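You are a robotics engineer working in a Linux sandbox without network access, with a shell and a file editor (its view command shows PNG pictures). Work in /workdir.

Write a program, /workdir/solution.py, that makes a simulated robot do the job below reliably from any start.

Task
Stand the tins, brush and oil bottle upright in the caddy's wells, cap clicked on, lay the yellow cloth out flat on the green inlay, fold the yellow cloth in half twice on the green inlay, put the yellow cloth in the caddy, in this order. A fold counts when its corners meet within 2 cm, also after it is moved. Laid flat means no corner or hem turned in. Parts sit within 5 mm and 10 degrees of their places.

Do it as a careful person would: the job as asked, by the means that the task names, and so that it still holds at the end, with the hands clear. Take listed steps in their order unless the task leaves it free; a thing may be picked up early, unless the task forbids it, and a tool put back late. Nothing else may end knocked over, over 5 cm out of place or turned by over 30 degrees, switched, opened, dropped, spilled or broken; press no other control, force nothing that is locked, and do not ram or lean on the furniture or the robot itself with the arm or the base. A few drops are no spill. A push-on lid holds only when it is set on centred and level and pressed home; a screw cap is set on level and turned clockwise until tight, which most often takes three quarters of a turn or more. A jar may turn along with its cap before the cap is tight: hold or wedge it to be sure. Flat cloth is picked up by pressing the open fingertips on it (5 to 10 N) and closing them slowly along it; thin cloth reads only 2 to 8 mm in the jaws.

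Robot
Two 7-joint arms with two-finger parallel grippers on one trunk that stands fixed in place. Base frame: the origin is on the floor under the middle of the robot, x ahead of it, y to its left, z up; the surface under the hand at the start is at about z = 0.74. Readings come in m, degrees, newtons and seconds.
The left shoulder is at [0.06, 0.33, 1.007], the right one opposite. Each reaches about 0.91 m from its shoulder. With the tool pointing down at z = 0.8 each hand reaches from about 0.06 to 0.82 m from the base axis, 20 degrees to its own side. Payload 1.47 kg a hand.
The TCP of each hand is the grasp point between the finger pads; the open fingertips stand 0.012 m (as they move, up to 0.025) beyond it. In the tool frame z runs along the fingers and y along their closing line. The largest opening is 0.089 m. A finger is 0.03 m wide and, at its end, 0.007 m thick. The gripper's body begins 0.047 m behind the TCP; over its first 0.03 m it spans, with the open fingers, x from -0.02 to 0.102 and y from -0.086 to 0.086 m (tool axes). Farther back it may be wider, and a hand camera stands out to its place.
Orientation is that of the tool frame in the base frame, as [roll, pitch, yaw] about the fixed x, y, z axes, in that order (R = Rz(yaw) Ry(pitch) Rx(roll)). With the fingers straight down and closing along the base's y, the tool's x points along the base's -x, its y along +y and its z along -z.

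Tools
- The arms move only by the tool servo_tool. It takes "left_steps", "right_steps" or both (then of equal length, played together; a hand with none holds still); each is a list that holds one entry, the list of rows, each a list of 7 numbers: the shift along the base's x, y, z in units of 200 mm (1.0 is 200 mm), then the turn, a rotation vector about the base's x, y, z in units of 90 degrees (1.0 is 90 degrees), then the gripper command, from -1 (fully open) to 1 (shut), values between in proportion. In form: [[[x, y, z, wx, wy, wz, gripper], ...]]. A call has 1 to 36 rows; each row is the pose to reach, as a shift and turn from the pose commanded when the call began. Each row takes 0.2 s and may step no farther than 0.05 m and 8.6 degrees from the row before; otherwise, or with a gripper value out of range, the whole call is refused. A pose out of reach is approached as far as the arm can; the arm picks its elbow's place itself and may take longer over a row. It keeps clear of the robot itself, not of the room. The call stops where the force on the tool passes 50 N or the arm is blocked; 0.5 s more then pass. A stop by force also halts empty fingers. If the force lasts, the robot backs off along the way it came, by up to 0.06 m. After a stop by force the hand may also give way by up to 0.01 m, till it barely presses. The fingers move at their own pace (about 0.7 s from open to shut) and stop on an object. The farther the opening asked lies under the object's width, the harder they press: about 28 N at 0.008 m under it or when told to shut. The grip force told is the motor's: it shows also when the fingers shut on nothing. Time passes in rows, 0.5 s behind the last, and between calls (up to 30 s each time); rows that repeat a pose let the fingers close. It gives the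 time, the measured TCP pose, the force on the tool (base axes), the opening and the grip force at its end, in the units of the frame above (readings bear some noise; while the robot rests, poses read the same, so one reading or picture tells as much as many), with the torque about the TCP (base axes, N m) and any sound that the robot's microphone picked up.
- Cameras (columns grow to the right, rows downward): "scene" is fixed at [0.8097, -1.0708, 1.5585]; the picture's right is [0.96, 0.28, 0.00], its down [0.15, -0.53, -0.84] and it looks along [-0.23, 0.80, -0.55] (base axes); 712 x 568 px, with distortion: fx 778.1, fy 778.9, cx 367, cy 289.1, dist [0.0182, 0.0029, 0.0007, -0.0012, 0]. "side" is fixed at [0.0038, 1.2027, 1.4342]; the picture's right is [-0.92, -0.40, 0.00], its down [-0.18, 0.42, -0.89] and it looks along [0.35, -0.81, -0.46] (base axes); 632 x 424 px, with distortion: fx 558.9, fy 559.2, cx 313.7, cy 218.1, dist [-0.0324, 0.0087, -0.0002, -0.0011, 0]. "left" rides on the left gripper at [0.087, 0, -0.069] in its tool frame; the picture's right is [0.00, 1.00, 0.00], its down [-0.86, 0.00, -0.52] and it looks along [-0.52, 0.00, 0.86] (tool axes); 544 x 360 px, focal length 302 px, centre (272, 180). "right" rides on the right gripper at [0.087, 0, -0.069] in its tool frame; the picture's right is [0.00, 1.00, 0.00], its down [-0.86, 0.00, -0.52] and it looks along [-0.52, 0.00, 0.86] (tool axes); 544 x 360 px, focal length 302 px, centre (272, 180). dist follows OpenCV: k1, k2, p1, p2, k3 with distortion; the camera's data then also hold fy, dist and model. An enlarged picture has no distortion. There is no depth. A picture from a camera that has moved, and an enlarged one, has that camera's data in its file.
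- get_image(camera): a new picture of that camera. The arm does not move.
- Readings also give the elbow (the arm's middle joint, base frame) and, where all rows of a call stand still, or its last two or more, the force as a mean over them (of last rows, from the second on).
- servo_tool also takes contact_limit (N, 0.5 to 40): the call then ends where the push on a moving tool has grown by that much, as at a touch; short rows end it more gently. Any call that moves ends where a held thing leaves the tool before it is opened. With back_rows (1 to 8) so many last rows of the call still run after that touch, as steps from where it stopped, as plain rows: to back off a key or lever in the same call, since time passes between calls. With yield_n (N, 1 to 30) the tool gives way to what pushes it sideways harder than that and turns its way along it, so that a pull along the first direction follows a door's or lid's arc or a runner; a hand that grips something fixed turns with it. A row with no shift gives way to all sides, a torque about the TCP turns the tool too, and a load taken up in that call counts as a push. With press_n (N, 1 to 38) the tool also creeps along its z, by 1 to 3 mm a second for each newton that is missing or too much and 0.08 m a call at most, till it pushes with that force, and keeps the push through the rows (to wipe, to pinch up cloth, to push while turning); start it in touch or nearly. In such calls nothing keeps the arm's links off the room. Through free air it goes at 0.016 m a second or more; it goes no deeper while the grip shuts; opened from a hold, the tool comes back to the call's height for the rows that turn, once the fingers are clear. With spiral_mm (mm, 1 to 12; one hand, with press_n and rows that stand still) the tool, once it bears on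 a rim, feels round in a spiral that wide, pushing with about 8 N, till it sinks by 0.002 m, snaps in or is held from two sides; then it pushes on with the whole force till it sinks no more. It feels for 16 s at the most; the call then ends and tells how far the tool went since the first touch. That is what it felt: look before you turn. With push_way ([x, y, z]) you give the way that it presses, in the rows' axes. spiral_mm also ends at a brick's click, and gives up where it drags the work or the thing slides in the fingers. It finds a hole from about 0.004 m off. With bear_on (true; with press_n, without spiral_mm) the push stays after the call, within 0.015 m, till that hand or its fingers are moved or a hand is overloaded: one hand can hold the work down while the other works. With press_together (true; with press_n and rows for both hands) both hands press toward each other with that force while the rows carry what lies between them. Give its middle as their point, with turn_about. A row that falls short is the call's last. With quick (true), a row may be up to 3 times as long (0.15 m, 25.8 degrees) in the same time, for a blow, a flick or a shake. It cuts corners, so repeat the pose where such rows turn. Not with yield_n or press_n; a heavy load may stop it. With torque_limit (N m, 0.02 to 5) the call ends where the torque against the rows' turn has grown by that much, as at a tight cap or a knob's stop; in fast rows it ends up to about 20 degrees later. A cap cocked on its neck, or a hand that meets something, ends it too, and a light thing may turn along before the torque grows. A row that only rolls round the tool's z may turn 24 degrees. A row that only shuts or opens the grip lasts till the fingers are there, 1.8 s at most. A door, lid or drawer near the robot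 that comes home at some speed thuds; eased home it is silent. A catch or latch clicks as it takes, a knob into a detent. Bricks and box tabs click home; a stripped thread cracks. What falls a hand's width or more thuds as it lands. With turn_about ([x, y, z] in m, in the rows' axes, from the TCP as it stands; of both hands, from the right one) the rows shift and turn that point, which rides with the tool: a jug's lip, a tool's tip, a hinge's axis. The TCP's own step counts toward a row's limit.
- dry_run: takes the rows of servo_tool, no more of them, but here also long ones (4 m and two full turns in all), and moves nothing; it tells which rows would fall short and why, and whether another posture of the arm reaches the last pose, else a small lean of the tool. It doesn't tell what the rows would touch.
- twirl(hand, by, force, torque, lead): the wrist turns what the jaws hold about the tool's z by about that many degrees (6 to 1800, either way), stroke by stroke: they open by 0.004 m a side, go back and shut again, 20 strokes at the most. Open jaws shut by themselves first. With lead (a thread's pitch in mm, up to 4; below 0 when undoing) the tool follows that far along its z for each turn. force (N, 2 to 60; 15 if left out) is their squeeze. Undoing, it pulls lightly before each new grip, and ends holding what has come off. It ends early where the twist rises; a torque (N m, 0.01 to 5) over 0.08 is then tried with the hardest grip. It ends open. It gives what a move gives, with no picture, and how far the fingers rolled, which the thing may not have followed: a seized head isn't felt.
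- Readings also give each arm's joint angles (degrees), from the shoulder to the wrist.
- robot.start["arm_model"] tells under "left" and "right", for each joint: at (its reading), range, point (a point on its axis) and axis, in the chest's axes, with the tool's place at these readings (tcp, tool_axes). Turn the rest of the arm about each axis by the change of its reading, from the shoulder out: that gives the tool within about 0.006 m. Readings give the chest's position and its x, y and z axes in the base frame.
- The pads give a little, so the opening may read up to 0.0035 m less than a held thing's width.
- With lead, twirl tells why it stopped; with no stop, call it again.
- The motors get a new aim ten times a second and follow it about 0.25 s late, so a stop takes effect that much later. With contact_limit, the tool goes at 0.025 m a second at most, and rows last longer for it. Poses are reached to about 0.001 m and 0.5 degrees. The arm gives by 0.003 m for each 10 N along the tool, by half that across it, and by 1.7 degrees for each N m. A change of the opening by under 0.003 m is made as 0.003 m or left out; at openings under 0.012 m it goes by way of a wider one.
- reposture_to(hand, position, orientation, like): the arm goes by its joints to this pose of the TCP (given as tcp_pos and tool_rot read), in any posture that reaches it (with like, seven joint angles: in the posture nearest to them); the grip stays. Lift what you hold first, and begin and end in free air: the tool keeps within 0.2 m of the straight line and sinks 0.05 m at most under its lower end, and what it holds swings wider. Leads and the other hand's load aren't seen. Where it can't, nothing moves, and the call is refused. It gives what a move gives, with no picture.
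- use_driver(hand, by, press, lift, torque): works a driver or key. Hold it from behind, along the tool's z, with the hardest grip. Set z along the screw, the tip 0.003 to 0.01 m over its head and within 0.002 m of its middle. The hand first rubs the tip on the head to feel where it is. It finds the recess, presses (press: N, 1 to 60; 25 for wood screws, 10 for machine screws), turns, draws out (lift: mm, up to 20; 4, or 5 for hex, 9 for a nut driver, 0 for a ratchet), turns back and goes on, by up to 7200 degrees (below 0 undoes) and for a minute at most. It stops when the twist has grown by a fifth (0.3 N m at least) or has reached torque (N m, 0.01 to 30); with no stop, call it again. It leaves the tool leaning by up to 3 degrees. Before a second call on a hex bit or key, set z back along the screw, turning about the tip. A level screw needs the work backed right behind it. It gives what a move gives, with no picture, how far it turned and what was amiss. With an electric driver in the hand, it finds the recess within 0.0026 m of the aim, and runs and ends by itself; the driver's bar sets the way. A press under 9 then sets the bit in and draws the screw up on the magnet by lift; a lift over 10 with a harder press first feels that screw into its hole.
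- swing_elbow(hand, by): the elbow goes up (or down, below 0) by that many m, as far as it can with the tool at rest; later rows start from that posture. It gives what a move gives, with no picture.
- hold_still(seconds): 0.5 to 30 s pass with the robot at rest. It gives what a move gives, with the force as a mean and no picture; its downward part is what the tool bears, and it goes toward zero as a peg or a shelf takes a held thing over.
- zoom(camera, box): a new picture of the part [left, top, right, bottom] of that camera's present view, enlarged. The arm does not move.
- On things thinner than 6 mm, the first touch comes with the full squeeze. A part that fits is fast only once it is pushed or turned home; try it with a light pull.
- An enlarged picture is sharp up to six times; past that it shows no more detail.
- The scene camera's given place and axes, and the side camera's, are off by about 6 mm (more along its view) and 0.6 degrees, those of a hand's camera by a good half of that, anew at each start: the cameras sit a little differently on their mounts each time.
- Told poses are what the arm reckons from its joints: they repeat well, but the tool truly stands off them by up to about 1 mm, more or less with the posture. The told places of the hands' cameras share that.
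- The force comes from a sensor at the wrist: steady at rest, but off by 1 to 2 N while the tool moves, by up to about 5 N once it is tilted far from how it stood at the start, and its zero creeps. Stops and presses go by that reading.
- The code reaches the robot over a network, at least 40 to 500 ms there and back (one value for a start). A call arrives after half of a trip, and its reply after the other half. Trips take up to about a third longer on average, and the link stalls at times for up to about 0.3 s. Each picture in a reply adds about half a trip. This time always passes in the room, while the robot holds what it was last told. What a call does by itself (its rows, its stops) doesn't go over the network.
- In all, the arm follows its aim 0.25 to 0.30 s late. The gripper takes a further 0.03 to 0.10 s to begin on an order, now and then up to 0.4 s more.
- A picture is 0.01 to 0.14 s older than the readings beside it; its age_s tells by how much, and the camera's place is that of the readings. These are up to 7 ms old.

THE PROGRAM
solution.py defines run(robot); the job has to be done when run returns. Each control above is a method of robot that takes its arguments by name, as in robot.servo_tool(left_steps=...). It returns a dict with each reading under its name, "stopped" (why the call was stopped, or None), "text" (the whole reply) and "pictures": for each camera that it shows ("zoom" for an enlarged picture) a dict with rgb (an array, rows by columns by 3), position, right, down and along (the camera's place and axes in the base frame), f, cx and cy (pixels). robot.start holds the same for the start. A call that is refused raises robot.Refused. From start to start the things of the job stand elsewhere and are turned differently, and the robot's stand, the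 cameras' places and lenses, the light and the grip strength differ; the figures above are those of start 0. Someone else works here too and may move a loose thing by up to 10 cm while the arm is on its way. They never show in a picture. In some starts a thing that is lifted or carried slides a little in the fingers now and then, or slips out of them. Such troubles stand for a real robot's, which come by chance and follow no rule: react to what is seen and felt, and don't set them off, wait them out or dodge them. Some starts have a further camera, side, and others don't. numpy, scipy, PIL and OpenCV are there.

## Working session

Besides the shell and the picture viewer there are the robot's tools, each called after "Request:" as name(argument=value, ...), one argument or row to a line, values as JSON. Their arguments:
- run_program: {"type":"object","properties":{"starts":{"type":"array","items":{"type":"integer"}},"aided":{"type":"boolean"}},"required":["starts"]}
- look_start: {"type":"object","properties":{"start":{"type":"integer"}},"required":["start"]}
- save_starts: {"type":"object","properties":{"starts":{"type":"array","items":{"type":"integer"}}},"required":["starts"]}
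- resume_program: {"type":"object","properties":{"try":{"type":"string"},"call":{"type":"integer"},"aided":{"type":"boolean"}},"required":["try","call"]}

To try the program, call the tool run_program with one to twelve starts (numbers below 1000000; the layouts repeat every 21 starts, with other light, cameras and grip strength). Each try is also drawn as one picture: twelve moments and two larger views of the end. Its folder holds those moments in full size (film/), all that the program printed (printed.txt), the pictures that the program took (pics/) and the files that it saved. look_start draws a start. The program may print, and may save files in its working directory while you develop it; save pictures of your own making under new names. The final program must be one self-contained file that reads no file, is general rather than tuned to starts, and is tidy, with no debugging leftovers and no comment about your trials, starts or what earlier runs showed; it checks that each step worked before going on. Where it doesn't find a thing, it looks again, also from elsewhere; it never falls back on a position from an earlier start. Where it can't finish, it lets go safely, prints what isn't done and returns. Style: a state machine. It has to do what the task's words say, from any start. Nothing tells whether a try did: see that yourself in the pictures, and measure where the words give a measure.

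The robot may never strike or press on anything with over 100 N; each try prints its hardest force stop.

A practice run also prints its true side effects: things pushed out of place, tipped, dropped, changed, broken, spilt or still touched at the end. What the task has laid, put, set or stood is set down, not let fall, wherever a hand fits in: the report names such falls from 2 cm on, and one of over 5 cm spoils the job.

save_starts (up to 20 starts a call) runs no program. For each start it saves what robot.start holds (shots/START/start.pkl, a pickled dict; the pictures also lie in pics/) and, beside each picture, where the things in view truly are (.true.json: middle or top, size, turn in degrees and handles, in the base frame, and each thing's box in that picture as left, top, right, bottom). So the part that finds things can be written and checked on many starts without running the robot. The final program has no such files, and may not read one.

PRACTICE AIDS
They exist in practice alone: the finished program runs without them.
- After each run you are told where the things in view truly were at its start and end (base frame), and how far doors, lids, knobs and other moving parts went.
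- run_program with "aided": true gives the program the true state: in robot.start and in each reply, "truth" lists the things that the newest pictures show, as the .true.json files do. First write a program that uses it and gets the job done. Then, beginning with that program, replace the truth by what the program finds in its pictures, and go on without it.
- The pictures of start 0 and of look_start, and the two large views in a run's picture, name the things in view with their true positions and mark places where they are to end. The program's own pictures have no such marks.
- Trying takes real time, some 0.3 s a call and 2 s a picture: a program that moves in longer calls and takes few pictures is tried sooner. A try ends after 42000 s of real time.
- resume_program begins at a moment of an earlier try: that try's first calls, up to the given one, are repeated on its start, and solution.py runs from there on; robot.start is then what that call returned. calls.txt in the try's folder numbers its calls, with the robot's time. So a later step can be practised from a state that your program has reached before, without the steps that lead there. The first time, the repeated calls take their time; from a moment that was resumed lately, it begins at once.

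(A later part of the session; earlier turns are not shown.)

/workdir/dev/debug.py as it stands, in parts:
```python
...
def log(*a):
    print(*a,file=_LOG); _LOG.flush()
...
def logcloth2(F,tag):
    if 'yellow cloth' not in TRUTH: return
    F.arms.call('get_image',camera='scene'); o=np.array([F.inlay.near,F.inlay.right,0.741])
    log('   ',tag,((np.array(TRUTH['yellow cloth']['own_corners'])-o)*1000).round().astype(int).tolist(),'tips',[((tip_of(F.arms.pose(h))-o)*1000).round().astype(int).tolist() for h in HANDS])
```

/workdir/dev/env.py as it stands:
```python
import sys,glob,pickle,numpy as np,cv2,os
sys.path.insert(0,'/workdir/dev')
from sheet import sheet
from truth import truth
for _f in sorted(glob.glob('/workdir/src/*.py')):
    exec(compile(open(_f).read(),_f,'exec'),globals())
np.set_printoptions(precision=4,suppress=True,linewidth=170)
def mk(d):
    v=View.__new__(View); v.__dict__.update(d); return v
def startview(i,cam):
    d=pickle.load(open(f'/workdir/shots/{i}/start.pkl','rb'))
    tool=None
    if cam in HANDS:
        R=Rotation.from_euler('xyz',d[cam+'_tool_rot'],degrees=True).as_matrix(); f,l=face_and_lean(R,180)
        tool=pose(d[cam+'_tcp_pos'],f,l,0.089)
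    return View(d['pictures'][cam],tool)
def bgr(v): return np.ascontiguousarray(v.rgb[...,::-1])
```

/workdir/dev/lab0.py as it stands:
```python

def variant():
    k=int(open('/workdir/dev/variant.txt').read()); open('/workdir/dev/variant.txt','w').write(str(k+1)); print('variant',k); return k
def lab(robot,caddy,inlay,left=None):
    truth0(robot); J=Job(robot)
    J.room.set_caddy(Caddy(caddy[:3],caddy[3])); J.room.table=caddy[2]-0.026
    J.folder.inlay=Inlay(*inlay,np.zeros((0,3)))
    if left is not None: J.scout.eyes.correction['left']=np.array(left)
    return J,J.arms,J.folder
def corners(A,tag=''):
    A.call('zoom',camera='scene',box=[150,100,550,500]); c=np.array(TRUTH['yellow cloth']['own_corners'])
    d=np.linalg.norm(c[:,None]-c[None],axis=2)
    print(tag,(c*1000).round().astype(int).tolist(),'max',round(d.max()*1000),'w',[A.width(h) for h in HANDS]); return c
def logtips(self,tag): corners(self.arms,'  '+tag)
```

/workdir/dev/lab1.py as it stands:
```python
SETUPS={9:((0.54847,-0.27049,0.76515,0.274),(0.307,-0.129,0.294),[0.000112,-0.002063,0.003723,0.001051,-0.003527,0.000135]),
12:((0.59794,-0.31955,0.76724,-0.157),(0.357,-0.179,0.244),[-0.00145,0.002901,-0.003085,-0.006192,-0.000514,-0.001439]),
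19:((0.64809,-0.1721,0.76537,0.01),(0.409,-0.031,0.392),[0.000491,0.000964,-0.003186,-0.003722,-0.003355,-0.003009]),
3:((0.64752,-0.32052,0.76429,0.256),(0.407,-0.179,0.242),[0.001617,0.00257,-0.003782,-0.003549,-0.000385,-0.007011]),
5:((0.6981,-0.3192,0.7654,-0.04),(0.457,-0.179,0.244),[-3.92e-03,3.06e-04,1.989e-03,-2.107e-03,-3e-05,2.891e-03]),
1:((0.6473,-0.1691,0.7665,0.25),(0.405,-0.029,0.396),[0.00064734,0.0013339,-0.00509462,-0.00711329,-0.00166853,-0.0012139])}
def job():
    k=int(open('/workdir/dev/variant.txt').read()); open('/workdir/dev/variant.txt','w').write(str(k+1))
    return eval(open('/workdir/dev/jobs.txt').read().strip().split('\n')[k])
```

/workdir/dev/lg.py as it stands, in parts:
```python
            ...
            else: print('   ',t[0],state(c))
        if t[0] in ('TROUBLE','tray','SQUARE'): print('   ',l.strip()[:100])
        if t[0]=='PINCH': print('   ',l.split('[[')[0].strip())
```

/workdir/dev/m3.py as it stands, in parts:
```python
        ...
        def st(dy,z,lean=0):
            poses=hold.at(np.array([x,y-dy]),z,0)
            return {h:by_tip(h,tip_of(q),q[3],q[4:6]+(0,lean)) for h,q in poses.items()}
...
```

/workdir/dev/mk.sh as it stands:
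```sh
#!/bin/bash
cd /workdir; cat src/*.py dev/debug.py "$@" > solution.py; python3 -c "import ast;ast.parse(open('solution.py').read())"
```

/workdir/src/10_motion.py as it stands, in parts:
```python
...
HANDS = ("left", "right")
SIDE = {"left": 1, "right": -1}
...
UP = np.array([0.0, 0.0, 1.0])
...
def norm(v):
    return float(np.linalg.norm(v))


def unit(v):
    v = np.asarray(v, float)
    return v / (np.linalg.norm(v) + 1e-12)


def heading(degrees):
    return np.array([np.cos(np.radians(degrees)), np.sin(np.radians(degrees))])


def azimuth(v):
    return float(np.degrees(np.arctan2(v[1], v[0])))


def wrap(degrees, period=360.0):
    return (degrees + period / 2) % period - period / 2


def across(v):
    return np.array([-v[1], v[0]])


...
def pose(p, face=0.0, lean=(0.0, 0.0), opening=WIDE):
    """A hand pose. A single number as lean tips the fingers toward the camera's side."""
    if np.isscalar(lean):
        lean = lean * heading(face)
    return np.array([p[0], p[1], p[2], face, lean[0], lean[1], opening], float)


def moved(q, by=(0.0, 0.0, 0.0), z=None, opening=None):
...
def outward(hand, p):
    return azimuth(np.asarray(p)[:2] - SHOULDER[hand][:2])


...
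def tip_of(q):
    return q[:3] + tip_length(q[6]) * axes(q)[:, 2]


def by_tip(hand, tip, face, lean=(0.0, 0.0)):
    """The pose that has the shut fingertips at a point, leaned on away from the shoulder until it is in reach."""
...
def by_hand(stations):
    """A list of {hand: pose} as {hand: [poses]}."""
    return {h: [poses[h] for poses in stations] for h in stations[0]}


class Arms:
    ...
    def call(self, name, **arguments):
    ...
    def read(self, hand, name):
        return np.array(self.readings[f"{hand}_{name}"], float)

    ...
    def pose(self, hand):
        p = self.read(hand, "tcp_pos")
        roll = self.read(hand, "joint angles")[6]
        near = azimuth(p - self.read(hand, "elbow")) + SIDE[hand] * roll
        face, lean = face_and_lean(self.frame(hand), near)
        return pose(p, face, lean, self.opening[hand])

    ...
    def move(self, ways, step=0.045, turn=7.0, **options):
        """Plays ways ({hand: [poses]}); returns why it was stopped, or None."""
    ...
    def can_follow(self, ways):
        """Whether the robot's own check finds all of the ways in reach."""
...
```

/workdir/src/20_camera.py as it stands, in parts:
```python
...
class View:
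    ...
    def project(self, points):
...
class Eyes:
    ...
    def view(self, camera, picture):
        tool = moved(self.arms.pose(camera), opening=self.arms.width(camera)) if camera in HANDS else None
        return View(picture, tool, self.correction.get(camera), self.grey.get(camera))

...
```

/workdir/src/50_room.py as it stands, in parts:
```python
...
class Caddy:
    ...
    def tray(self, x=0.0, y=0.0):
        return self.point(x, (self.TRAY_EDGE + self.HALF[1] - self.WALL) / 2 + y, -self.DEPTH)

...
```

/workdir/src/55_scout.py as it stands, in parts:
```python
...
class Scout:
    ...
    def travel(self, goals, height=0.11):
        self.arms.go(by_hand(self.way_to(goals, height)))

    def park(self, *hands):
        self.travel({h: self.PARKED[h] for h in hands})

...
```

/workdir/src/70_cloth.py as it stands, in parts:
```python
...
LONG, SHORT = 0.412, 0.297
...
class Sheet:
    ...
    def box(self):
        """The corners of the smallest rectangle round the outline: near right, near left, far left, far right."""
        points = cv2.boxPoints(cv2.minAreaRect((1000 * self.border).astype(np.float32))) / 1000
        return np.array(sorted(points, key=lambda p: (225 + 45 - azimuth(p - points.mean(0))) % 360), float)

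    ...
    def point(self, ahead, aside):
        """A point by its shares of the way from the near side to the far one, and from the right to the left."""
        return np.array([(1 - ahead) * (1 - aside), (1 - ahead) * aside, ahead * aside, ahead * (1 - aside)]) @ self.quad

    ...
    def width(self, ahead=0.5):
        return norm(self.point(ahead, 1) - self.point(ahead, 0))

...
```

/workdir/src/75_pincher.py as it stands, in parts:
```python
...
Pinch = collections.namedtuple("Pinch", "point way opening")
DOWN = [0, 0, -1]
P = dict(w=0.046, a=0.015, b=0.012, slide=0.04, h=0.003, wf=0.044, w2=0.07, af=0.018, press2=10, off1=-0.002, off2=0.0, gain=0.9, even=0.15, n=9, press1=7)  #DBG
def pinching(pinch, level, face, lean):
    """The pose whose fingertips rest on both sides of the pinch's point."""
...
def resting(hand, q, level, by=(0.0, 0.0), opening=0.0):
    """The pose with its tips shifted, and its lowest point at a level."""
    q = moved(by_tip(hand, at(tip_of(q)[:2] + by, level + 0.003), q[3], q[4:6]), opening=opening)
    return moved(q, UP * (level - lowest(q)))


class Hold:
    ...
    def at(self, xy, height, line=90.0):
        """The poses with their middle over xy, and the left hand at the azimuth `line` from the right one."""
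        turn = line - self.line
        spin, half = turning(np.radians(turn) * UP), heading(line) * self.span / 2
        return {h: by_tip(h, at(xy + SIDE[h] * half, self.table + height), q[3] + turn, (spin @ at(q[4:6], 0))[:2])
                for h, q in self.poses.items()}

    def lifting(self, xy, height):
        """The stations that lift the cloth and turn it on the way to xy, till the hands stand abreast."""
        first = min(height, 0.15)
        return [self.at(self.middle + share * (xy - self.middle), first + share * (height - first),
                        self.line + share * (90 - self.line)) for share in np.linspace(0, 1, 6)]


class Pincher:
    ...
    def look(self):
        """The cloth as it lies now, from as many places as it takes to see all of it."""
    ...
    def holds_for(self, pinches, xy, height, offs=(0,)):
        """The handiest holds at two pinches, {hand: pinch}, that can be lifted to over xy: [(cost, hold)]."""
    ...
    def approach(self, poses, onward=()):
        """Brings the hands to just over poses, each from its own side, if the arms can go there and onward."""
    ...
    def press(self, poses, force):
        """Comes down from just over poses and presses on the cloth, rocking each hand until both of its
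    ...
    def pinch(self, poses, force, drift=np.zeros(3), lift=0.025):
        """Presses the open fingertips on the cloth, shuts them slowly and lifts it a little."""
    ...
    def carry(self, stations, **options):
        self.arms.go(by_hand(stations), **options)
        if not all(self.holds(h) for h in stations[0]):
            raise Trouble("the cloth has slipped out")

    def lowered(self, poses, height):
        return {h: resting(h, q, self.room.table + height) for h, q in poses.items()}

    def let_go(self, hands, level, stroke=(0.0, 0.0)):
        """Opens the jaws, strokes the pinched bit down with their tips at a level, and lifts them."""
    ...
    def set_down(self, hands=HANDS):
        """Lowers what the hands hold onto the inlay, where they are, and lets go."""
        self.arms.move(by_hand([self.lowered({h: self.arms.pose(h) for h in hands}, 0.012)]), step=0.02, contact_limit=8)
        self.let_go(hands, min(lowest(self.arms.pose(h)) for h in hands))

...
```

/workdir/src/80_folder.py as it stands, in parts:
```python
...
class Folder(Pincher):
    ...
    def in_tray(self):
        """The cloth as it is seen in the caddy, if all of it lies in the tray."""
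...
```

Request:
resume_program(
  try="031_start12",
  call=182,
  aided=true,
)

```text
start 12: the program ran to its end; ended at 402 s after 25 calls; force stops 0; side effects: none; picture: runs/034_start12/film.png
truly, at the start (base frame, m): polish tin middle [0.385, -0.22, 0.762], turned 150.0 degrees; wax tin middle [0.411, -0.302, 0.762], turned 77.0 degrees; oil bottle middle [0.401, -0.422, 0.782], turned -117.0 degrees; dusting brush middle [0.476, -0.115, 0.748], turned -3.0 degrees; black bottle cap middle [0.35, -0.312, 0.749], turned 123.0 degrees; yellow cloth middle [0.622, -0.017, 0.757], its own corners [[0.582, 0.045, 0.741], [0.517, 0.008, 0.762], [0.657, -0.16, 0.742], [0.693, 0.071, 0.755]], 26% lying open; green inlay top [0.638, 0.177, 0.74], turned -90.0 degrees; caddy top [0.598, -0.288, 0.745], turned -90.0 degrees; caddy middle [0.598, -0.32, 0.753], turned -90.0 degrees
truly, at the end (base frame, m): polish tin middle [0.385, -0.22, 0.762], turned 150.0 degrees; wax tin middle [0.411, -0.302, 0.762], turned 77.0 degrees; oil bottle middle [0.401, -0.422, 0.782], turned -117.0 degrees; dusting brush middle [0.595, -0.486, 0.748], turned -14.0 degrees; black bottle cap middle [0.35, -0.312, 0.749], turned 123.0 degrees; yellow cloth middle [0.6, -0.115, 0.745], its own corners [[0.514, -0.031, 0.741], [0.506, -0.036, 0.745], [0.501, -0.037, 0.752], [0.498, -0.064, 0.741]], 25% lying open; green inlay top [0.638, 0.177, 0.74], turned -90.0 degrees; caddy top [0.598, -0.288, 0.745], turned -90.0 degrees; caddy middle [0.598, -0.32, 0.753], turned -90.0 degrees
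```

```bash
cd /workdir; python dev/lg.py '03[234]*'
```

```text
032_start12 {s:12,do:qq1}
  k0 1.009 L[413,413]W[300,295] flat [[424,60,2],[427,351,0],[11,363,5],[13,69,9]] du -10
    SQUARE -5.1 [3.1 7.6]
  k1 1.011 L[413,413]W[299,297] flat [[429,63,2],[430,356,0],[15,365,6],[17,72,9]] du -10
    SQUARE -3.9 [3.  5.8]
  k2 1.011 L[414,413]W[299,296] flat [[432,66,2],[433,359,0],[18,367,5],[20,74,9]] du -9
    PINCH 7 [0.0024, 0.0024]
    pinched n [187,188,-188,-186] u [-19,273,280,-12]
  k3 0.522 L[210,212]W[300,301] [30,46,0][29,343,2] pairs [0,9,11] [-4,5,5]
033_start12 {s:12,do:2,mode:drape}
  k0 0.520 L[210,210]W[301,300] [30,44,0][26,341,4] pairs [0,11,13] [-2,6,3]
    PINCH 10 [0.0077, 0.0038]
    pinched n [123,-108,-112,109] u [-21,-25,-28,-19]
    hung [144,334,14] [[12,2,-14],[-2,9,2],[-8,14,2],[0,-26,10]] MAX 41
    laid [146,192,6] [[14,28,2],[-4,4,-2],[-8,6,4],[-2,-36,-6]] MAX 66
  k1 0.088 L[199,196]W[75,28] [144,190,6] [[16,28,3],[-4,4,-2],[-10,2,4],[0,-36,-6]] MAX 67
034_start12 {s:12,do:2,mode:trailer}
  k0 0.520 L[209,211]W[300,301] [30,44,0][26,341,4] pairs [0,11,13] [-2,6,3]
    PINCH 10 [0.0038, 0.0038]
    pinched n [119,-110,-113,109] u [-21,-23,-26,-20]
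    straight [32,168,4] [[-11,8,-4],[-6,0,0],[-5,-4,7],[23,-4,-4]] MAX 36
    laid [143,142,4] [[9,10,-4],[0,6,0],[-4,6,7],[-6,-24,-4]] MAX 37
  k1 0.273 L[212,216]W[159,151] [148,137,4] [[9,11,-4],[1,6,0],[-4,5,7],[-7,-22,-4]] MAX 37
```

```bash
cd /workdir; python dev/kv.py '03[34]*' '01_look' 2 0.001; ls runs/034_start12/pics runs/033_start12/pics | grep scene.png; python - <<'EOF'
import cv2,glob,numpy as np
a=cv2.imread('/workdir/dev/a.png')
ims=[]
for f in sorted(glob.glob('/workdir/runs/033_start12/pics/*scene.png'))[-2:]+sorted(glob.glob('/workdir/runs/034_start12/pics/*scene.png'))[-2:-1]:
    im=cv2.imread(f); b,g,r=[im[...,i].astype(int) for i in range(3)]
    m=((r-b>70)&(r>g)&(g>0.6*r)).astype(np.uint8); n,l,st,c=cv2.connectedComponentsWithStats(m); k=1+np.argmax(st[1:,4]); x,y=c[k].astype(int)
    ims.append(cv2.resize(im[max(y-70,0):y+70,max(x-90,0):x+90],None,fx=2.5,fy=2.5,interpolation=cv2.INTER_CUBIC))
row=np.hstack(ims); W=max(row.shape[1],a.shape[1]); pad=lambda i:np.pad(i,((0,0),(0,W-i.shape[1]),(0,0)))
cv2.imwrite('/workdir/dev/b.png',np.vstack([pad(a),pad(row)]))
EOF
```

```text
242_scene.png
244_scene.png
246_scene.png
236_scene.png
239_scene.png
241_scene.png
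```

View /workdir/dev/b.png

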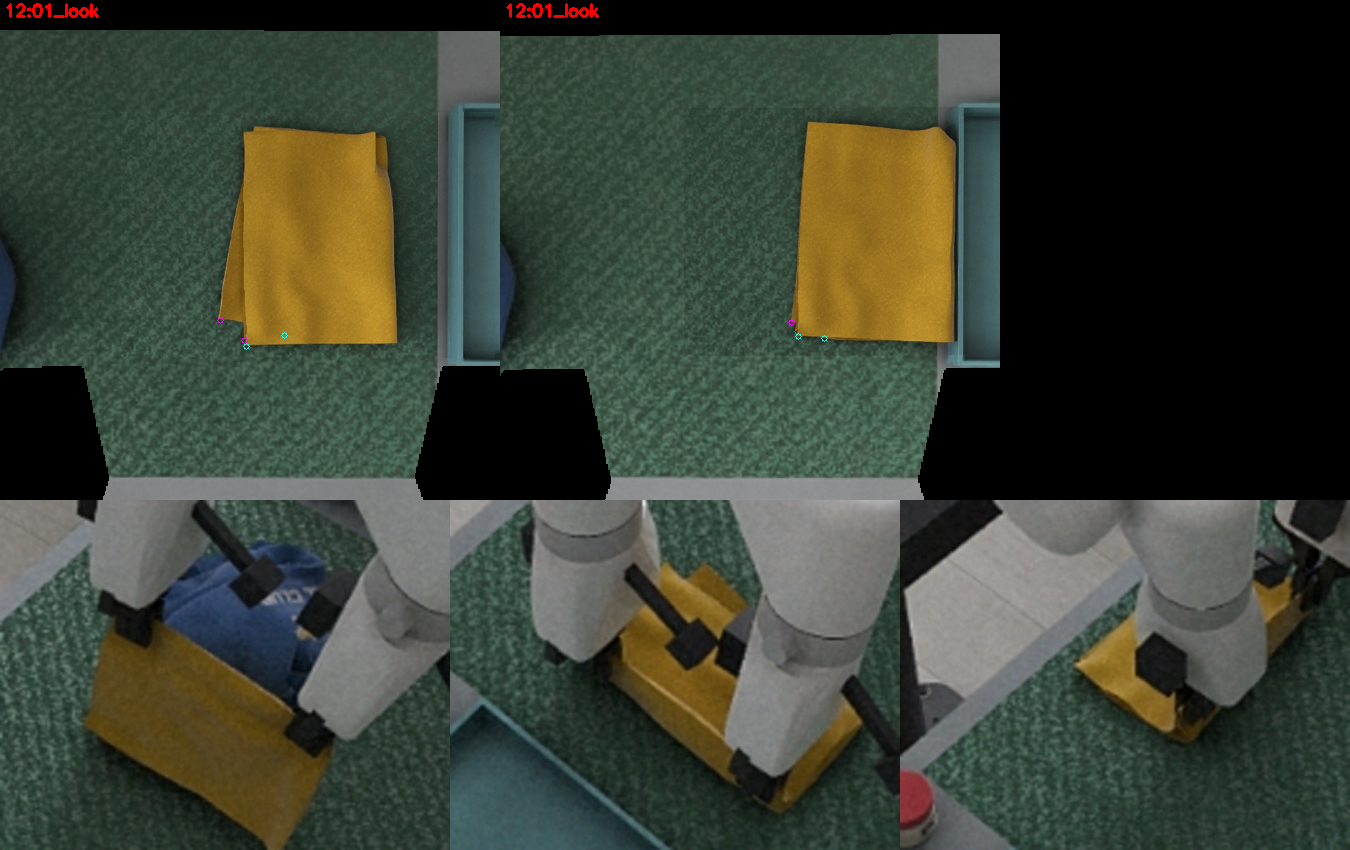

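```bash
cd /workdir; python - <<'EOF'
import glob,numpy as np
for d in sorted(glob.glob('/workdir/runs/028*')):
    out=[]
    for l in open(d+'/log.txt'):
        t=l.split()
        if t and t[0]=='PINCH': w=l.split('[')[1].split(']')[0]
        if t and t[0]=='laid':
            c=np.array(eval(l.split('laid')[1].split('tips')[0])); m=np.array(eval(l.split('tips')[1]))
            r=[c[np.argmin(np.linalg.norm(c-p,axis=1))]-p for p in m]
            if max(np.linalg.norm(x) for x in r)<45: out.append(w.replace('0.00','').replace(' ','')+str([x.tolist() for x in r]).replace(' ',''))
    print(d[-8:],' '.join(out))
EOF
cat dev/l3.py | cut -c1-220
```

```text
_start12 95,24[[-5,12,22],[-5,-16,5]] 24,24[[-1,15,0],[1,-14,0]] 24,24[[0,13,-1],[5,-8,-7]] 24,24[[-2,8,17],[0,-12,-1]]
_start15 65,48[[16,-5,-5],[-24,20,-11]] 32,24[[-6,-38,-1],[2,-16,-3]] 32,29[[0,4,25],[-2,-14,9]] 19,24[[16,23,10],[-1,-15,-2]] 19,24[[1,5,21],[-1,-9,12]] 29,24[[2,4,19],[3,-23,-4]]
_start19 29,36[[-1,1,16],[-8,22,-11]] 24,24[[3,25,-2],[0,-11,-1]] 24,24[[3,23,-1],[0,-2,-2]] 24,19[[-8,16,-1],[-1,-7,-1]] 32,24[[-2,26,1],[2,-15,-5]]
8_start2 24,21[[0,12,-1],[-5,-11,10]] 24,24[[-1,12,-1],[-2,-3,18]] 24,24[[1,15,0],[1,-12,0]] 24,0.0105[[3,16,0],[-4,-18,14]] 24,24[[1,14,0],[1,-14,0]] 24,24[[-1,21,3],[1,-14,-2]]
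8_start3 24,41[[0,14,-1],[-10,-1,-1]] 24,32[[1,15,0],[21,24,9]] 24,0.0116[[0,19,0],[-22,28,7]] 24,24[[4,15,-1],[8,-2,10]]
8_start9 24,57[[0,12,4],[15,9,6]] 84,24[[-2,-11,9],[0,-15,-1]] 24,21[[1,5,10],[0,-4,9]] 27,24[[4,-4,1],[-1,-7,-1]]
def trial(A,F,hand,xy,way,w,press,last,rows=8,lean=0,tag=''):
    q=pinching(Pinch(np.array(xy),way,w),F.room.table,way-90,lean)
    F.scout.travel({hand:moved(q,0.03*UP)},0.03); A.go({hand:[moved(q,0.008*UP)]},step=0.012)
    p=A.pose(hand); ws=[]
    A.move({hand:[moved(p,opening=w*s) for s in list(np.linspace(1,0,rows+1))+[0,0]]},press_n=press,push_way=[0,0,-1]); ws.append(A.width(hand)); f=A.force(hand)[2]
    if last:
        A.move({hand:[A.pose(hand)]*3},press_n=last,push_way=[0,0,-1]); ws.append(A.width(hand))
    F.jaws(f'closed{w}_{press}',(hand,))
    p=A.pose(hand)
    A.move({hand:[moved(p,0.012*UP),moved(p,0.035*UP)]}); ws.append(A.width(hand)); F.jaws('up',(hand,))
    A.move({hand:[moved(p,0.004*UP)]},step=0.015); p=A.pose(hand)
    A.move({hand:[moved(p,opening=w*s) for s in [0,0]+list(np.linspace(0.25,1,6))]},press_n=6,push_way=[0,0,-1])
    A.move({hand:[moved(A.pose(hand),0.04*UP)]})
    corners(A,f'{w} {press} {last} {lean} F{f} -> {ws}')
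def run(robot):
    k=variant()
    J,A,F=lab(robot,(0.6473,-0.1691,0.7665,0.25),(0.405,-0.029,0.396),[0.00064734,0.0013339,-0.00509462,-0.00711329,-0.00166853,-0.0012139])
    for w,press,last in [(0.055,7,0),(0.07,7,0),(0.055,4,0),(0.055,12,3),(0.07,12,3),(0.085,7,3),(0.045,7,3),(0.07,5,0)]:
        trial(A,F,'left',(0.612,0.157),90,w,press,last)
```

```bash
cd /workdir; cat > dev/m4.py <<'EOF'
def classic(self,a,b,a2,b2):
    """a (left hand), b (right hand): corners to lift; a2, b2: their targets"""
    arms,table=self.arms,self.room.table
    line=unit(a-b); way=unit(a2+b2-a-b); w=P['cw']; inset=P['cb']; dr=P['drift']
    pinches={'left':Pinch(a-P['ca']*line+inset*way,azimuth(way),w),'right':Pinch(b+P['ca']*line+inset*way,azimuth(way),w)}
    hold=next(h for _,h in self.holds_for(pinches,(a+b)/2,0.15) if self.approach(h.poses))
    poses={h:q+np.array([0,0,0,0,*(way*P['tilt']),0]) for h,q in hold.poses.items()}
    self.pinch(poses,P['cf'],at(dr*way*w/2,0),0.015); logcloth2(self,'pinched'); logtips(self,'held')
    if P.get('only'): return self.set_down()
    depth=inset+w/2; starts={'left':a-P['ca']*line+(inset+dr*w/2)*way,'right':b+P['ca']*line+(inset+dr*w/2)*way}
    shift=-(1-dr)*w/2*way
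    ends={'left':a2-P['ca']*unit(a2-b2)-(depth-P['over'])*way+shift,'right':b2+P['ca']*unit(a2-b2)-(depth-P['over'])*way+shift}
    def st(t):
        out={}
        for h,q in hold.poses.items():
            r=norm(ends[h]-starts[h])/2; xy=starts[h]+(ends[h]-starts[h])*(1-np.cos(t))/2
            out[h]=by_tip(h,at(xy,table+0.008+P['arc']*r*np.sin(t)),q[3],q[4:6]-way*P['back']*t/np.pi)
        return out
    self.carry([st(t) for t in np.linspace(0.3,np.pi,12)],step=0.02); logcloth2(self,'laid'); logtips(self,'laid')
    self.let_go(HANDS,table+P['ch'],P['cs']*way)
def logtips(F,tag):
    c=np.array(TRUTH['yellow cloth']['own_corners']); 
    for h in HANDS:
        d=(c-tip_of(F.arms.pose(h)))*1000; log('   REL',tag,h,str([x.round().astype(int).tolist() for x in d if norm(x)<70]).replace(' ',''),F.arms.pose(h)[4:6].round(1))
P.update(cw=0.046,cb=0.012,ca=0.015,drift=1,tilt=2.5,cf=8,over=0.0,arc=0.88,back=0,ch=0.0055,cs=0.045)
def run(robot):
    v=job(); P.update(v); log('JOB',v)
    J,A,F=lab(robot,*SETUPS[v['s']])
    for step in v['do']:
        sheet=F.look(); nr,nl,fl,fr=sheet.quad
        if step=='A': classic(F,nl,nr,fl,fr)
        elif step=='a': classic(F,fl,fr,nl,nr)
        elif step=='B': classic(F,fr,nr,fl,nl)
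        elif step=='b': classic(F,fl,nl,fr,nr)
        else: {'1':F.fold_first,'2':F.fold_second,'s':F.stow,'r':F.spread}[step](sheet)
    if step=='s': log('tray',F.in_tray() is not None)
    else: F.look()
EOF
sed -i "s/in ('TROUBLE','tray','SQUARE')/in ('TROUBLE','tray','SQUARE','REL')/" dev/lg.py
cat > dev/jobs.txt <<'EOF'
dict(s=12,do='B')
dict(s=12,do='aB',ch=0.0045)
EOF
echo 0 > dev/variant.txt; dev/mk.sh dev/lab0.py dev/lab1.py dev/m4.py
```

```text
(no output)
```

Request:
resume_program(
  try="031_start12",
  call=182,
  aided=true,
)

```text
start 12: the program ran to its end; ended at 398 s after 29 calls; force stops 0; side effects: none; picture: runs/035_start12/film.png
truly, at the start (base frame, m): polish tin middle [0.385, -0.22, 0.762], turned 150.0 degrees; wax tin middle [0.411, -0.302, 0.762], turned 77.0 degrees; oil bottle middle [0.401, -0.422, 0.782], turned -117.0 degrees; dusting brush middle [0.476, -0.115, 0.748], turned -3.0 degrees; black bottle cap middle [0.35, -0.312, 0.749], turned 123.0 degrees; yellow cloth middle [0.622, -0.017, 0.757], its own corners [[0.582, 0.045, 0.741], [0.517, 0.008, 0.762], [0.657, -0.16, 0.742], [0.693, 0.071, 0.755]], 26% lying open; green inlay top [0.638, 0.177, 0.74], turned -90.0 degrees; caddy top [0.598, -0.288, 0.745], turned -90.0 degrees; caddy middle [0.598, -0.32, 0.753], turned -90.0 degrees
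truly, at the end (base frame, m): polish tin middle [0.385, -0.22, 0.762], turned 150.0 degrees; wax tin middle [0.411, -0.302, 0.762], turned 77.0 degrees; oil bottle middle [0.401, -0.422, 0.782], turned -117.0 degrees; dusting brush middle [0.595, -0.486, 0.748], turned -14.0 degrees; black bottle cap middle [0.35, -0.312, 0.749], turned 123.0 degrees; yellow cloth middle [0.483, 0.138, 0.745], its own corners [[0.385, 0.151, 0.748], [0.384, 0.197, 0.743], [0.382, 0.204, 0.746], [0.392, 0.154, 0.772]], 24% lying open; green inlay top [0.638, 0.177, 0.74], turned -90.0 degrees; caddy top [0.598, -0.288, 0.745], turned -90.0 degrees; caddy middle [0.598, -0.32, 0.753], turned -90.0 degrees
```

Request:
resume_program(
  try="028_start12",
  call=159,
  aided=true,
)

```text
start 12: the program crashed; ended at 308 s after 5 calls; force stops 0; side effects: none; picture: runs/036_start12/film.png
truly, at the start (base frame, m): polish tin middle [0.385, -0.22, 0.762], turned 150.0 degrees; wax tin middle [0.411, -0.302, 0.762], turned 77.0 degrees; oil bottle middle [0.401, -0.422, 0.782], turned -117.0 degrees; dusting brush middle [0.476, -0.115, 0.748], turned -3.0 degrees; black bottle cap middle [0.35, -0.312, 0.749], turned 123.0 degrees; yellow cloth middle [0.622, -0.017, 0.757], its own corners [[0.582, 0.045, 0.741], [0.517, 0.008, 0.762], [0.657, -0.16, 0.742], [0.693, 0.071, 0.755]], 26% lying open; green inlay top [0.638, 0.177, 0.74], turned -90.0 degrees; caddy top [0.598, -0.288, 0.745], turned -90.0 degrees; caddy middle [0.598, -0.32, 0.753], turned -90.0 degrees
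truly, at the end (base frame, m): polish tin middle [0.385, -0.22, 0.762], turned 150.0 degrees; wax tin middle [0.411, -0.302, 0.762], turned 77.0 degrees; oil bottle middle [0.401, -0.422, 0.782], turned -117.0 degrees; dusting brush middle [0.595, -0.486, 0.748], turned -14.0 degrees; black bottle cap middle [0.35, -0.312, 0.749], turned 123.0 degrees; yellow cloth middle [0.575, 0.032, 0.741], its own corners [[0.781, -0.119, 0.743], [0.784, 0.172, 0.741], [0.368, 0.184, 0.746], [0.37, -0.11, 0.75]], 99% lying open; green inlay top [0.638, 0.177, 0.74], turned -90.0 degrees; caddy top [0.598, -0.288, 0.745], turned -90.0 degrees; caddy middle [0.598, -0.32, 0.753], turned -90.0 degrees
Traceback (most recent call last):
  File "solution.py", line 2253, in run
    elif step=='a': classic(F,fl,fr,nl,nr)
                    ~~~~~~~^^^^^^^^^^^^^^^
  File "solution.py", line 2227, in classic
    hold=next(h for _,h in self.holds_for(pinches,(a+b)/2,0.15) if self.approach(h.poses))
StopIteration
```

```bash
cd /workdir; python dev/lg.py '03[56]*' | grep -v "pinched n"; python dev/kv.py '03[56]*' '0[12]_look' 3 0.001
```

```text
035_start12 {s:12,do:B}
  k0 0.520 L[209,211]W[300,301] [30,44,0][26,341,4] pairs [0,11,13] [-2,6,3]
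    PINCH 8 [0.0073, 0.0032]
    REL held left [] [-6.1  1.9]
    REL held right [[-11,-1,0],[-10,-1,27]] [0.1 3. ]
    laid [29,328,13] [[0,-16,-4],[-1,12,-12],[-3,18,-6],[3,-15,23]] MAX 44
    REL laid left [] [-6.3  0. ]
    REL laid right [[-11,-1,-1],[-12,27,-9],[-14,33,-3],[-8,0,26]] [0.3 0. ]
  k1 0.239 L[214,206]W[138,138] [29,356,11] [[-1,-26,-4],[-2,20,-9],[-4,28,-6],[6,-22,20]] MAX 57
036_start12 {s:12,do:aB,ch:0.0045}
  k0 1.008 L[412,414]W[300,295] flat [[424,60,2],[427,351,0],[11,363,5],[13,69,9]] du -10
```

View /workdir/dev/a.png

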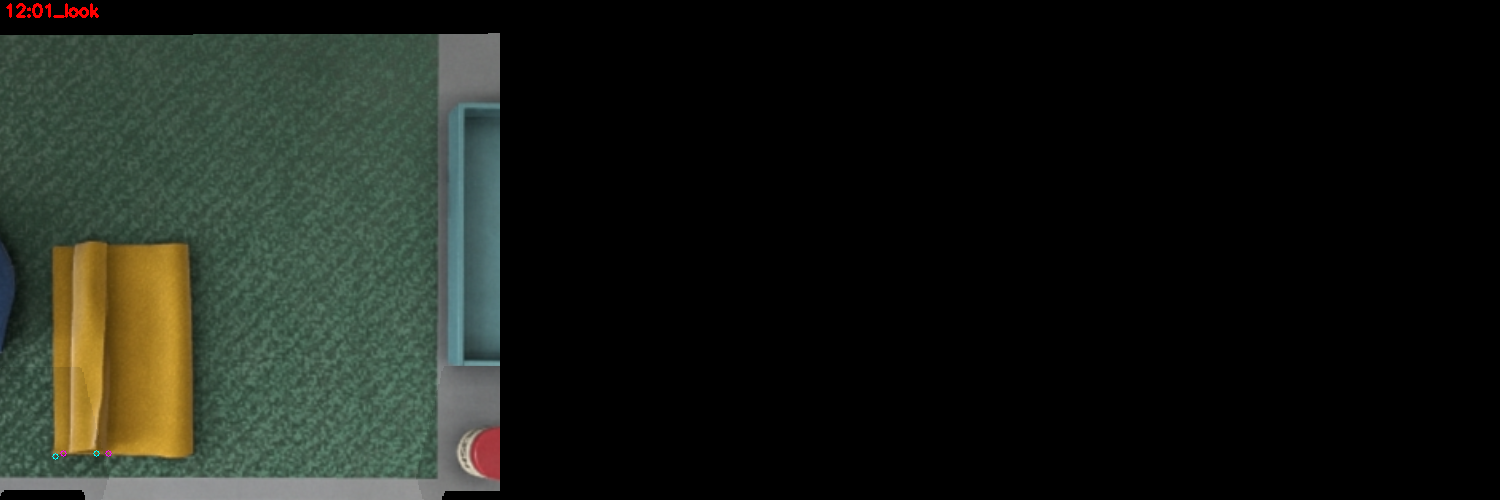

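```bash
cd /workdir; cat > dev/m5.py <<'EOF'
def tilted(poses,lean):
    return {h:by_tip(h,tip_of(q),q[3],q[4:6]+(lean,0)) for h,q in poses.items()}
def fold_second(self, sheet):
    near, far = sheet.point(0, 0.5), sheet.point(1, 0.5); inlay=self.inlay; line=unit(far-near); w=P['w2']; A=self.arms
    pinches = {"left": Pinch(far - P['af'] * line, azimuth(across(line)), w), "right": Pinch(near + P['af'] * line, azimuth(across(line)), w)}
    hang=(SHORT-w)/2; x=self.room.caddy.tray()[0]
    y=inlay.right+0.29; before=np.array([inlay.near-P['out'],y]); top=P.get('top',0.16)
    hold=next(h for _,h in self.holds_for(pinches,before+(0.05,0),top) if self.approach(h.poses))
    self.pinch(hold.poses,P['press2']); logcloth2(self,'pinched')
    self.carry([hold.at(hold.middle, top, hold.line)] + hold.lifting(before+(0.08,0), top)[1:],step=0.025)
    if P.get('dry'):
        for yy in (0.1,0.17,0.25):
            s=''
            for lean in (0,-15,-30):
                for xx in (0.26,0.24,0.22,0.2,0.18,0.16):
                    if not A.can_follow(by_hand([tilted(hold.at(np.array([xx,yy]),z),lean) for z in (top,0.06)])): break
                s+=f' lean {lean} fails at {xx}'
            log('REL',yy,s)
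    L=P['lean']
    self.carry([tilted(hold.at(before,top),L)]*2,step=0.025); logcloth2(self,'hung')
    low=0.05
    self.carry([tilted(hold.at(before,low),L)]*2,step=0.025); logcloth2(self,'hung')
    over = inlay.near - 0.02 + hang
    self.carry([tilted(hold.at(np.array([inlay.near + 0.01, y]), P.get('mid',0.036)),L/2), hold.at(np.array([over, y]), 0.025),hold.at(np.array([over+0.045, y]), 0.02)],step=0.02); logcloth2(self,'straight')
    R=0.165; centre=np.array([x-R,y-R])
    way=[hold.at(centre+R*heading(a)+0.07*heading(a-90),0.02,a) for a in range(90,-1,-10)]
    self.carry(way+[self.lowered(way[-1],0.008)],step=0.02)
    self.let_go(HANDS,self.room.table+0.012,(0,-0.02))
Folder.fold_second=fold_second
def run(robot):
    v=job(); P.update(v); log('JOB',v)
    J,A,F=lab(robot,*SETUPS[v['s']])
    for step in v['do']:
        sheet=F.look()
        {'1':F.fold_first,'2':F.fold_second,'s':F.stow,'r':F.spread}[step](sheet)
    if step=='s': log('tray',F.in_tray() is not None)
    else: F.look()
EOF
cat > dev/jobs.txt <<'EOF'
dict(s=12,do='2',out=0.09,lean=-15,dry=1)
EOF
echo 0 > dev/variant.txt; dev/mk.sh dev/lab0.py dev/lab1.py dev/m5.py
```

```text
(no output)
```

Request:
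resume_program(
  try="031_start12",
  call=182,
  aided=true,
)

```text
start 12: the program ran to its end; ended at 417 s after 78 calls; force stops 0; side effects: none; picture: runs/037_start12/film.png
truly, at the start (base frame, m): polish tin middle [0.385, -0.22, 0.762], turned 150.0 degrees; wax tin middle [0.411, -0.302, 0.762], turned 77.0 degrees; oil bottle middle [0.401, -0.422, 0.782], turned -117.0 degrees; dusting brush middle [0.476, -0.115, 0.748], turned -3.0 degrees; black bottle cap middle [0.35, -0.312, 0.749], turned 123.0 degrees; yellow cloth middle [0.622, -0.017, 0.757], its own corners [[0.582, 0.045, 0.741], [0.517, 0.008, 0.762], [0.657, -0.16, 0.742], [0.693, 0.071, 0.755]], 26% lying open; green inlay top [0.638, 0.177, 0.74], turned -90.0 degrees; caddy top [0.598, -0.288, 0.745], turned -90.0 degrees; caddy middle [0.598, -0.32, 0.753], turned -90.0 degrees
truly, at the end (base frame, m): polish tin middle [0.385, -0.22, 0.762], turned 150.0 degrees; wax tin middle [0.411, -0.302, 0.762], turned 77.0 degrees; oil bottle middle [0.401, -0.422, 0.782], turned -117.0 degrees; dusting brush middle [0.595, -0.486, 0.748], turned -14.0 degrees; black bottle cap middle [0.35, -0.312, 0.749], turned 123.0 degrees; yellow cloth middle [0.599, -0.083, 0.745], its own corners [[0.518, 0.009, 0.742], [0.499, -0.013, 0.746], [0.494, -0.015, 0.753], [0.499, -0.027, 0.741]], 27% lying open; green inlay top [0.638, 0.177, 0.74], turned -90.0 degrees; caddy top [0.598, -0.288, 0.745], turned -90.0 degrees; caddy middle [0.598, -0.32, 0.753], turned -90.0 degrees
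```

```bash
cd /workdir; python dev/lg.py '037*'; grep "hung" runs/037_start12/log.txt; grep dry_run runs/037_start12/log.txt | grep -v "every row" | cut -c1-260 | head -4
```

```text
037_start12 {s:12,do:2,out:0.09,lean:-15,dry:1}
  k0 0.520 L[209,210]W[300,301] [30,44,0][26,341,4] pairs [0,11,13] [-2,6,3]
    PINCH 10 [0.0077, 0.0038]
    pinched n [128,-109,-113,108] u [-18,-24,-27,-21]
    REL 0.1  lean 0 fails at 0.18 lean -15 fails at 0.16 lean -30 fails at 0.16
    REL 0.17  lean 0 fails at 0.2 lean -15 fails at 0.16 lean -30 fails at 0.16
    REL 0.25  lean 0 fails at 0.18 lean -15 fails at 0.16 lean -30 fails at 0.16
    hung [-90,195,36] [[7,18,-26],[-9,-3,4],[-13,-12,8],[15,-4,14]] MAX 49
    hung [-87,195,-76] [[8,18,-26],[-9,-3,4],[-14,-12,8],[14,-4,14]] MAX 50
    straight [27,191,4] [[-20,16,-3],[2,-4,-1],[2,-9,7],[15,-3,-4]] MAX 40
  k1 0.279 L[212,214]W[177,145] [146,168,4] [[16,20,-4],[-4,-2,0],[-8,-4,8],[-4,-16,-4]] MAX 41
    hung [[-83, 213, 10], [-99, 192, 40], [-103, 183, 43], [-75, 191, 49]] tips [[-90, 369, 161], [-90, 211, 161]]
    hung [[-79, 213, -101], [-96, 192, -71], [-101, 183, -68], [-73, 191, -62]] tips [[-90, 369, 50], [-89, 211, 49]]
#20 dry_run t=None real1 left hand would fall short: row 4 (row 4: joint 4, 7 at its end (1 is at the shoulder); short by 0.022 m and 0.0 degrees; another posture of the arm reaches the last pose)
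#36 dry_run t=None real1 left hand would fall short: row 4 (row 4: joint 2, 4 at its end (1 is at the shoulder); short by 0.026 m and 0.0 degrees; another posture of the arm reaches the last pose)
#53 dry_run t=None real1 left hand would fall short: row 4, 5 (row 4: the arm would meet the robot's body; short by 0.04 m and 0.0 degrees; no clear posture reaches the last pose from here; it does with the tool turned by [0.0, 15.0, -3.0] degrees about the ba
#59 dry_run t=None real1 left hand would fall short: row 4, 5 (row 4: the arm would meet the robot's body; short by 0.034 m and 0.0 degrees; no clear posture reaches the last pose from here; it does with the tool turned by [0.0, 15.0, -3.0] degrees about the b
```

```bash
cd /workdir; cat > dev/m6.py <<'EOF'
def run(robot):
    v=job(); P.update(v); log('JOB',v)
    J,A,F=lab(robot,*SETUPS[v['s']]); ims=[]
    sheet=F.look(); F.scout.park('left'); view=F.eyes.look('scene')
    for dist,w,force in v['trials']:
        F.eyes.look('scene'); c=np.array(TRUTH['yellow cloth']['own_corners']); r=c[np.argsort(c[:,1])[:2]]
        p=np.array([r[:,0].mean()+dist,sheet.point(dist/0.206,0)[1]+0.016]); log('REL',dist,w,((r[:,0]-r[:,0].mean())*1000).round())
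        q=pinching(Pinch(p,0,w),F.room.table,90,0); F.scout.travel({'right':moved(q,0.03*UP)},0.03)
        u=view.project(at(p-(0,0.016),0.755)); box=[int(u[0]-30),int(u[1]-22),int(u[0]+30),int(u[1]+22)]
        def shot():
            im=A.call('zoom',camera='scene',box=box)['pictures']['zoom']['rgb']; im=cv2.resize(im,(330,242),interpolation=cv2.INTER_AREA)
            cv2.putText(im,f"{A.width('right')*1000:.1f}",(3,15),0,0.55,(255,0,0),2); ims.append(im)
        reading=F.press({'right':q},force)
        for a,b in ((1,0.66),(0.66,0.4),(0.4,0.18),(0.18,0)):
            A.move({'right':[moved(A.pose('right'),opening=w*s) for s in list(np.linspace(a,b,3))+[b]*(3 if b==0 else 0)]},press_n=reading,push_way=DOWN); shot()
        p0=A.pose('right'); A.move({'right':[moved(p0,0.012*UP),moved(p0,0.025*UP)]}); box[1]-=8; box[3]-=8; shot(); box[1]+=8; box[3]+=8
        A.move({'right':[moved(p0,0.002*UP)]},step=0.012)
        A.move({'right':[moved(A.pose('right'),opening=w*s) for s in np.linspace(0,1.1,7)]},press_n=6,push_way=DOWN); A.shift('right',0.04*UP)
    cv2.imwrite('jaws.png',np.vstack([np.hstack(ims[i:i+5]) for i in range(0,len(ims),5)])[...,::-1])
EOF
cat > dev/jobs.txt <<'EOF'
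dict(s=12,trials=[(0.1545,0.07,10),(0.0515,0.046,10),(0.103,0.055,7)])
EOF
echo 0 > dev/variant.txt; dev/mk.sh dev/lab0.py dev/lab1.py dev/m6.py
```

```text
(no output)
```

Request:
resume_program(
  try="031_start12",
  call=182,
  aided=true,
)

```text
start 12: the program ran to its end; ended at 441 s after 66 calls; force stops 0; side effects: none; picture: runs/038_start12/film.png
truly, at the start (base frame, m): polish tin middle [0.385, -0.22, 0.762], turned 150.0 degrees; wax tin middle [0.411, -0.302, 0.762], turned 77.0 degrees; oil bottle middle [0.401, -0.422, 0.782], turned -117.0 degrees; dusting brush middle [0.476, -0.115, 0.748], turned -3.0 degrees; black bottle cap middle [0.35, -0.312, 0.749], turned 123.0 degrees; yellow cloth middle [0.622, -0.017, 0.757], its own corners [[0.582, 0.045, 0.741], [0.517, 0.008, 0.762], [0.657, -0.16, 0.742], [0.693, 0.071, 0.755]], 26% lying open; green inlay top [0.638, 0.177, 0.74], turned -90.0 degrees; caddy top [0.598, -0.288, 0.745], turned -90.0 degrees; caddy middle [0.598, -0.32, 0.753], turned -90.0 degrees
truly, at the end (base frame, m): polish tin middle [0.385, -0.22, 0.762], turned 150.0 degrees; wax tin middle [0.411, -0.302, 0.762], turned 77.0 degrees; oil bottle middle [0.401, -0.422, 0.782], turned -117.0 degrees; dusting brush middle [0.595, -0.486, 0.748], turned -14.0 degrees; black bottle cap middle [0.35, -0.312, 0.749], turned 123.0 degrees; yellow cloth middle [0.49, 0.004, 0.742], its own corners [[0.404, -0.147, 0.741], [0.382, 0.14, 0.744], [0.379, 0.143, 0.748], [0.405, -0.139, 0.753]], 50% lying open; green inlay top [0.638, 0.177, 0.74], turned -90.0 degrees; caddy top [0.598, -0.288, 0.745], turned -90.0 degrees; caddy middle [0.598, -0.32, 0.753], turned -90.0 degrees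; blue t-shirt middle [0.545, 0.332, 0.762], its own corners (two of the hem, then the upper outer ends) [[0.494, 0.309, 0.743], [0.549, 0.338, 0.742], [0.577, 0.27, 0.741], [0.501, 0.447, 0.741]], the middle of its top edge [0.59, 0.367, 0.742], 22% lying open; folded blue t-shirt middle [0.528, 0.648, 0.771], turned -89.0 degrees
```

View /workdir/runs/038_start12/jaws.png

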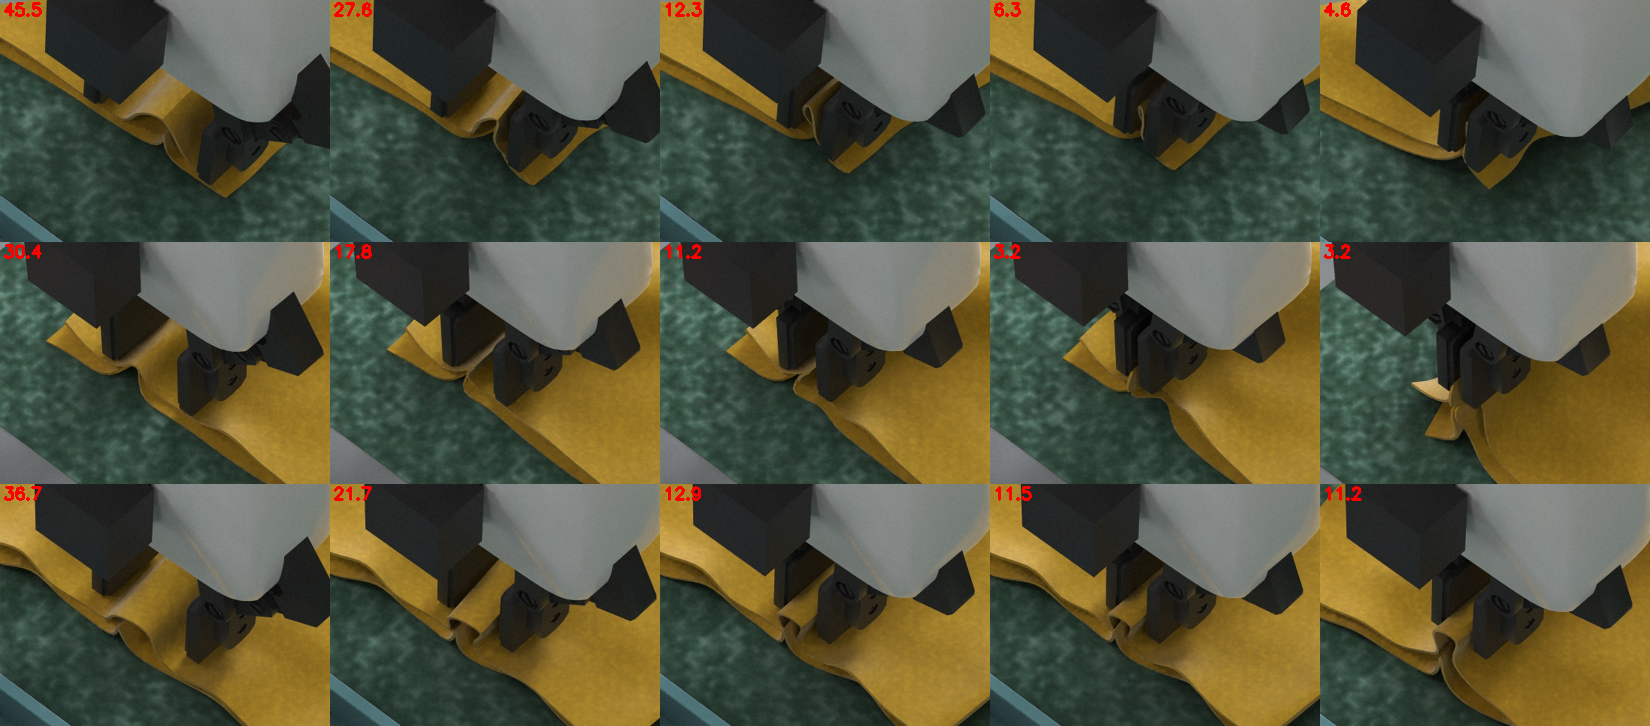

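```bash
cd /workdir; cat > dev/m7.py <<'EOF'
exec(open('/workdir/dev/m5.py').read().split('def run')[0])
def skew(sheet):
    q=sheet.quad; return (q[2]+q[3]-q[0]-q[1])@unit(q[1]-q[0]+q[2]-q[3])/2
def square(self,sheet,pull):
    arms, table = self.arms, self.room.table; du=skew(sheet); i=P.get('inset',0.06)
    spots={'left':sheet.point(1-i,1-i),'right':sheet.point(i,i)} if du<0 else {'left':sheet.point(i,1-i),'right':sheet.point(1-i,i)}
    way=unit(spots['left']-spots['right'])
    ends={h:resting(h,by_tip(h,at(spots[h]+SIDE[h]*way*pull/2,table),outward(h,spots[h])+wrap(azimuth(way)-outward(h,spots[h]),180)),table) for h in HANDS}
    poses={h:moved(q,at(-SIDE[h]*way*pull/2,0)) for h,q in ends.items()}
    assert self.approach(poses, [ends])
    r=self.press(poses, P.get('qf',7)); f0=[arms.force(h) for h in HANDS]
    arms.move({h: [moved(arms.pose(h),at(SIDE[h]*way*pull/2,0))]*2 for h in HANDS}, step=0.002, press_n=r, push_way=DOWN)
    log('SQUARE',round(du*1000,1),pull,[round((arms.force(h)-f)[:2]@way,1) for h,f in zip(HANDS,f0)]); logcloth2(self,'laid')
    arms.move({h: [moved(arms.pose(h), 0.04 * UP)] for h in HANDS})
def run(robot):
    v=job(); P.update(v); log('JOB',v)
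    J,A,F=lab(robot,*SETUPS[v['s']]); pulls=list(v.get('pulls',[]))
    for step in v['do']:
        sheet=F.look()
        {'1':F.fold_first,'2':F.fold_second,'s':F.stow,'r':F.spread,'q':lambda s:square(F,s,pulls.pop(0))}[step](sheet)
    if step=='s': log('tray',F.in_tray() is not None)
    else: log('SQUARE',round(1000*skew(F.look()),1))
EOF
cat > dev/jobs.txt <<'EOF'
dict(s=12,do='qqq',pulls=[0.008,0.014,0.024])
EOF
echo 0 > dev/variant.txt; dev/mk.sh dev/lab0.py dev/lab1.py dev/m7.py
```

```text
(no output)
```

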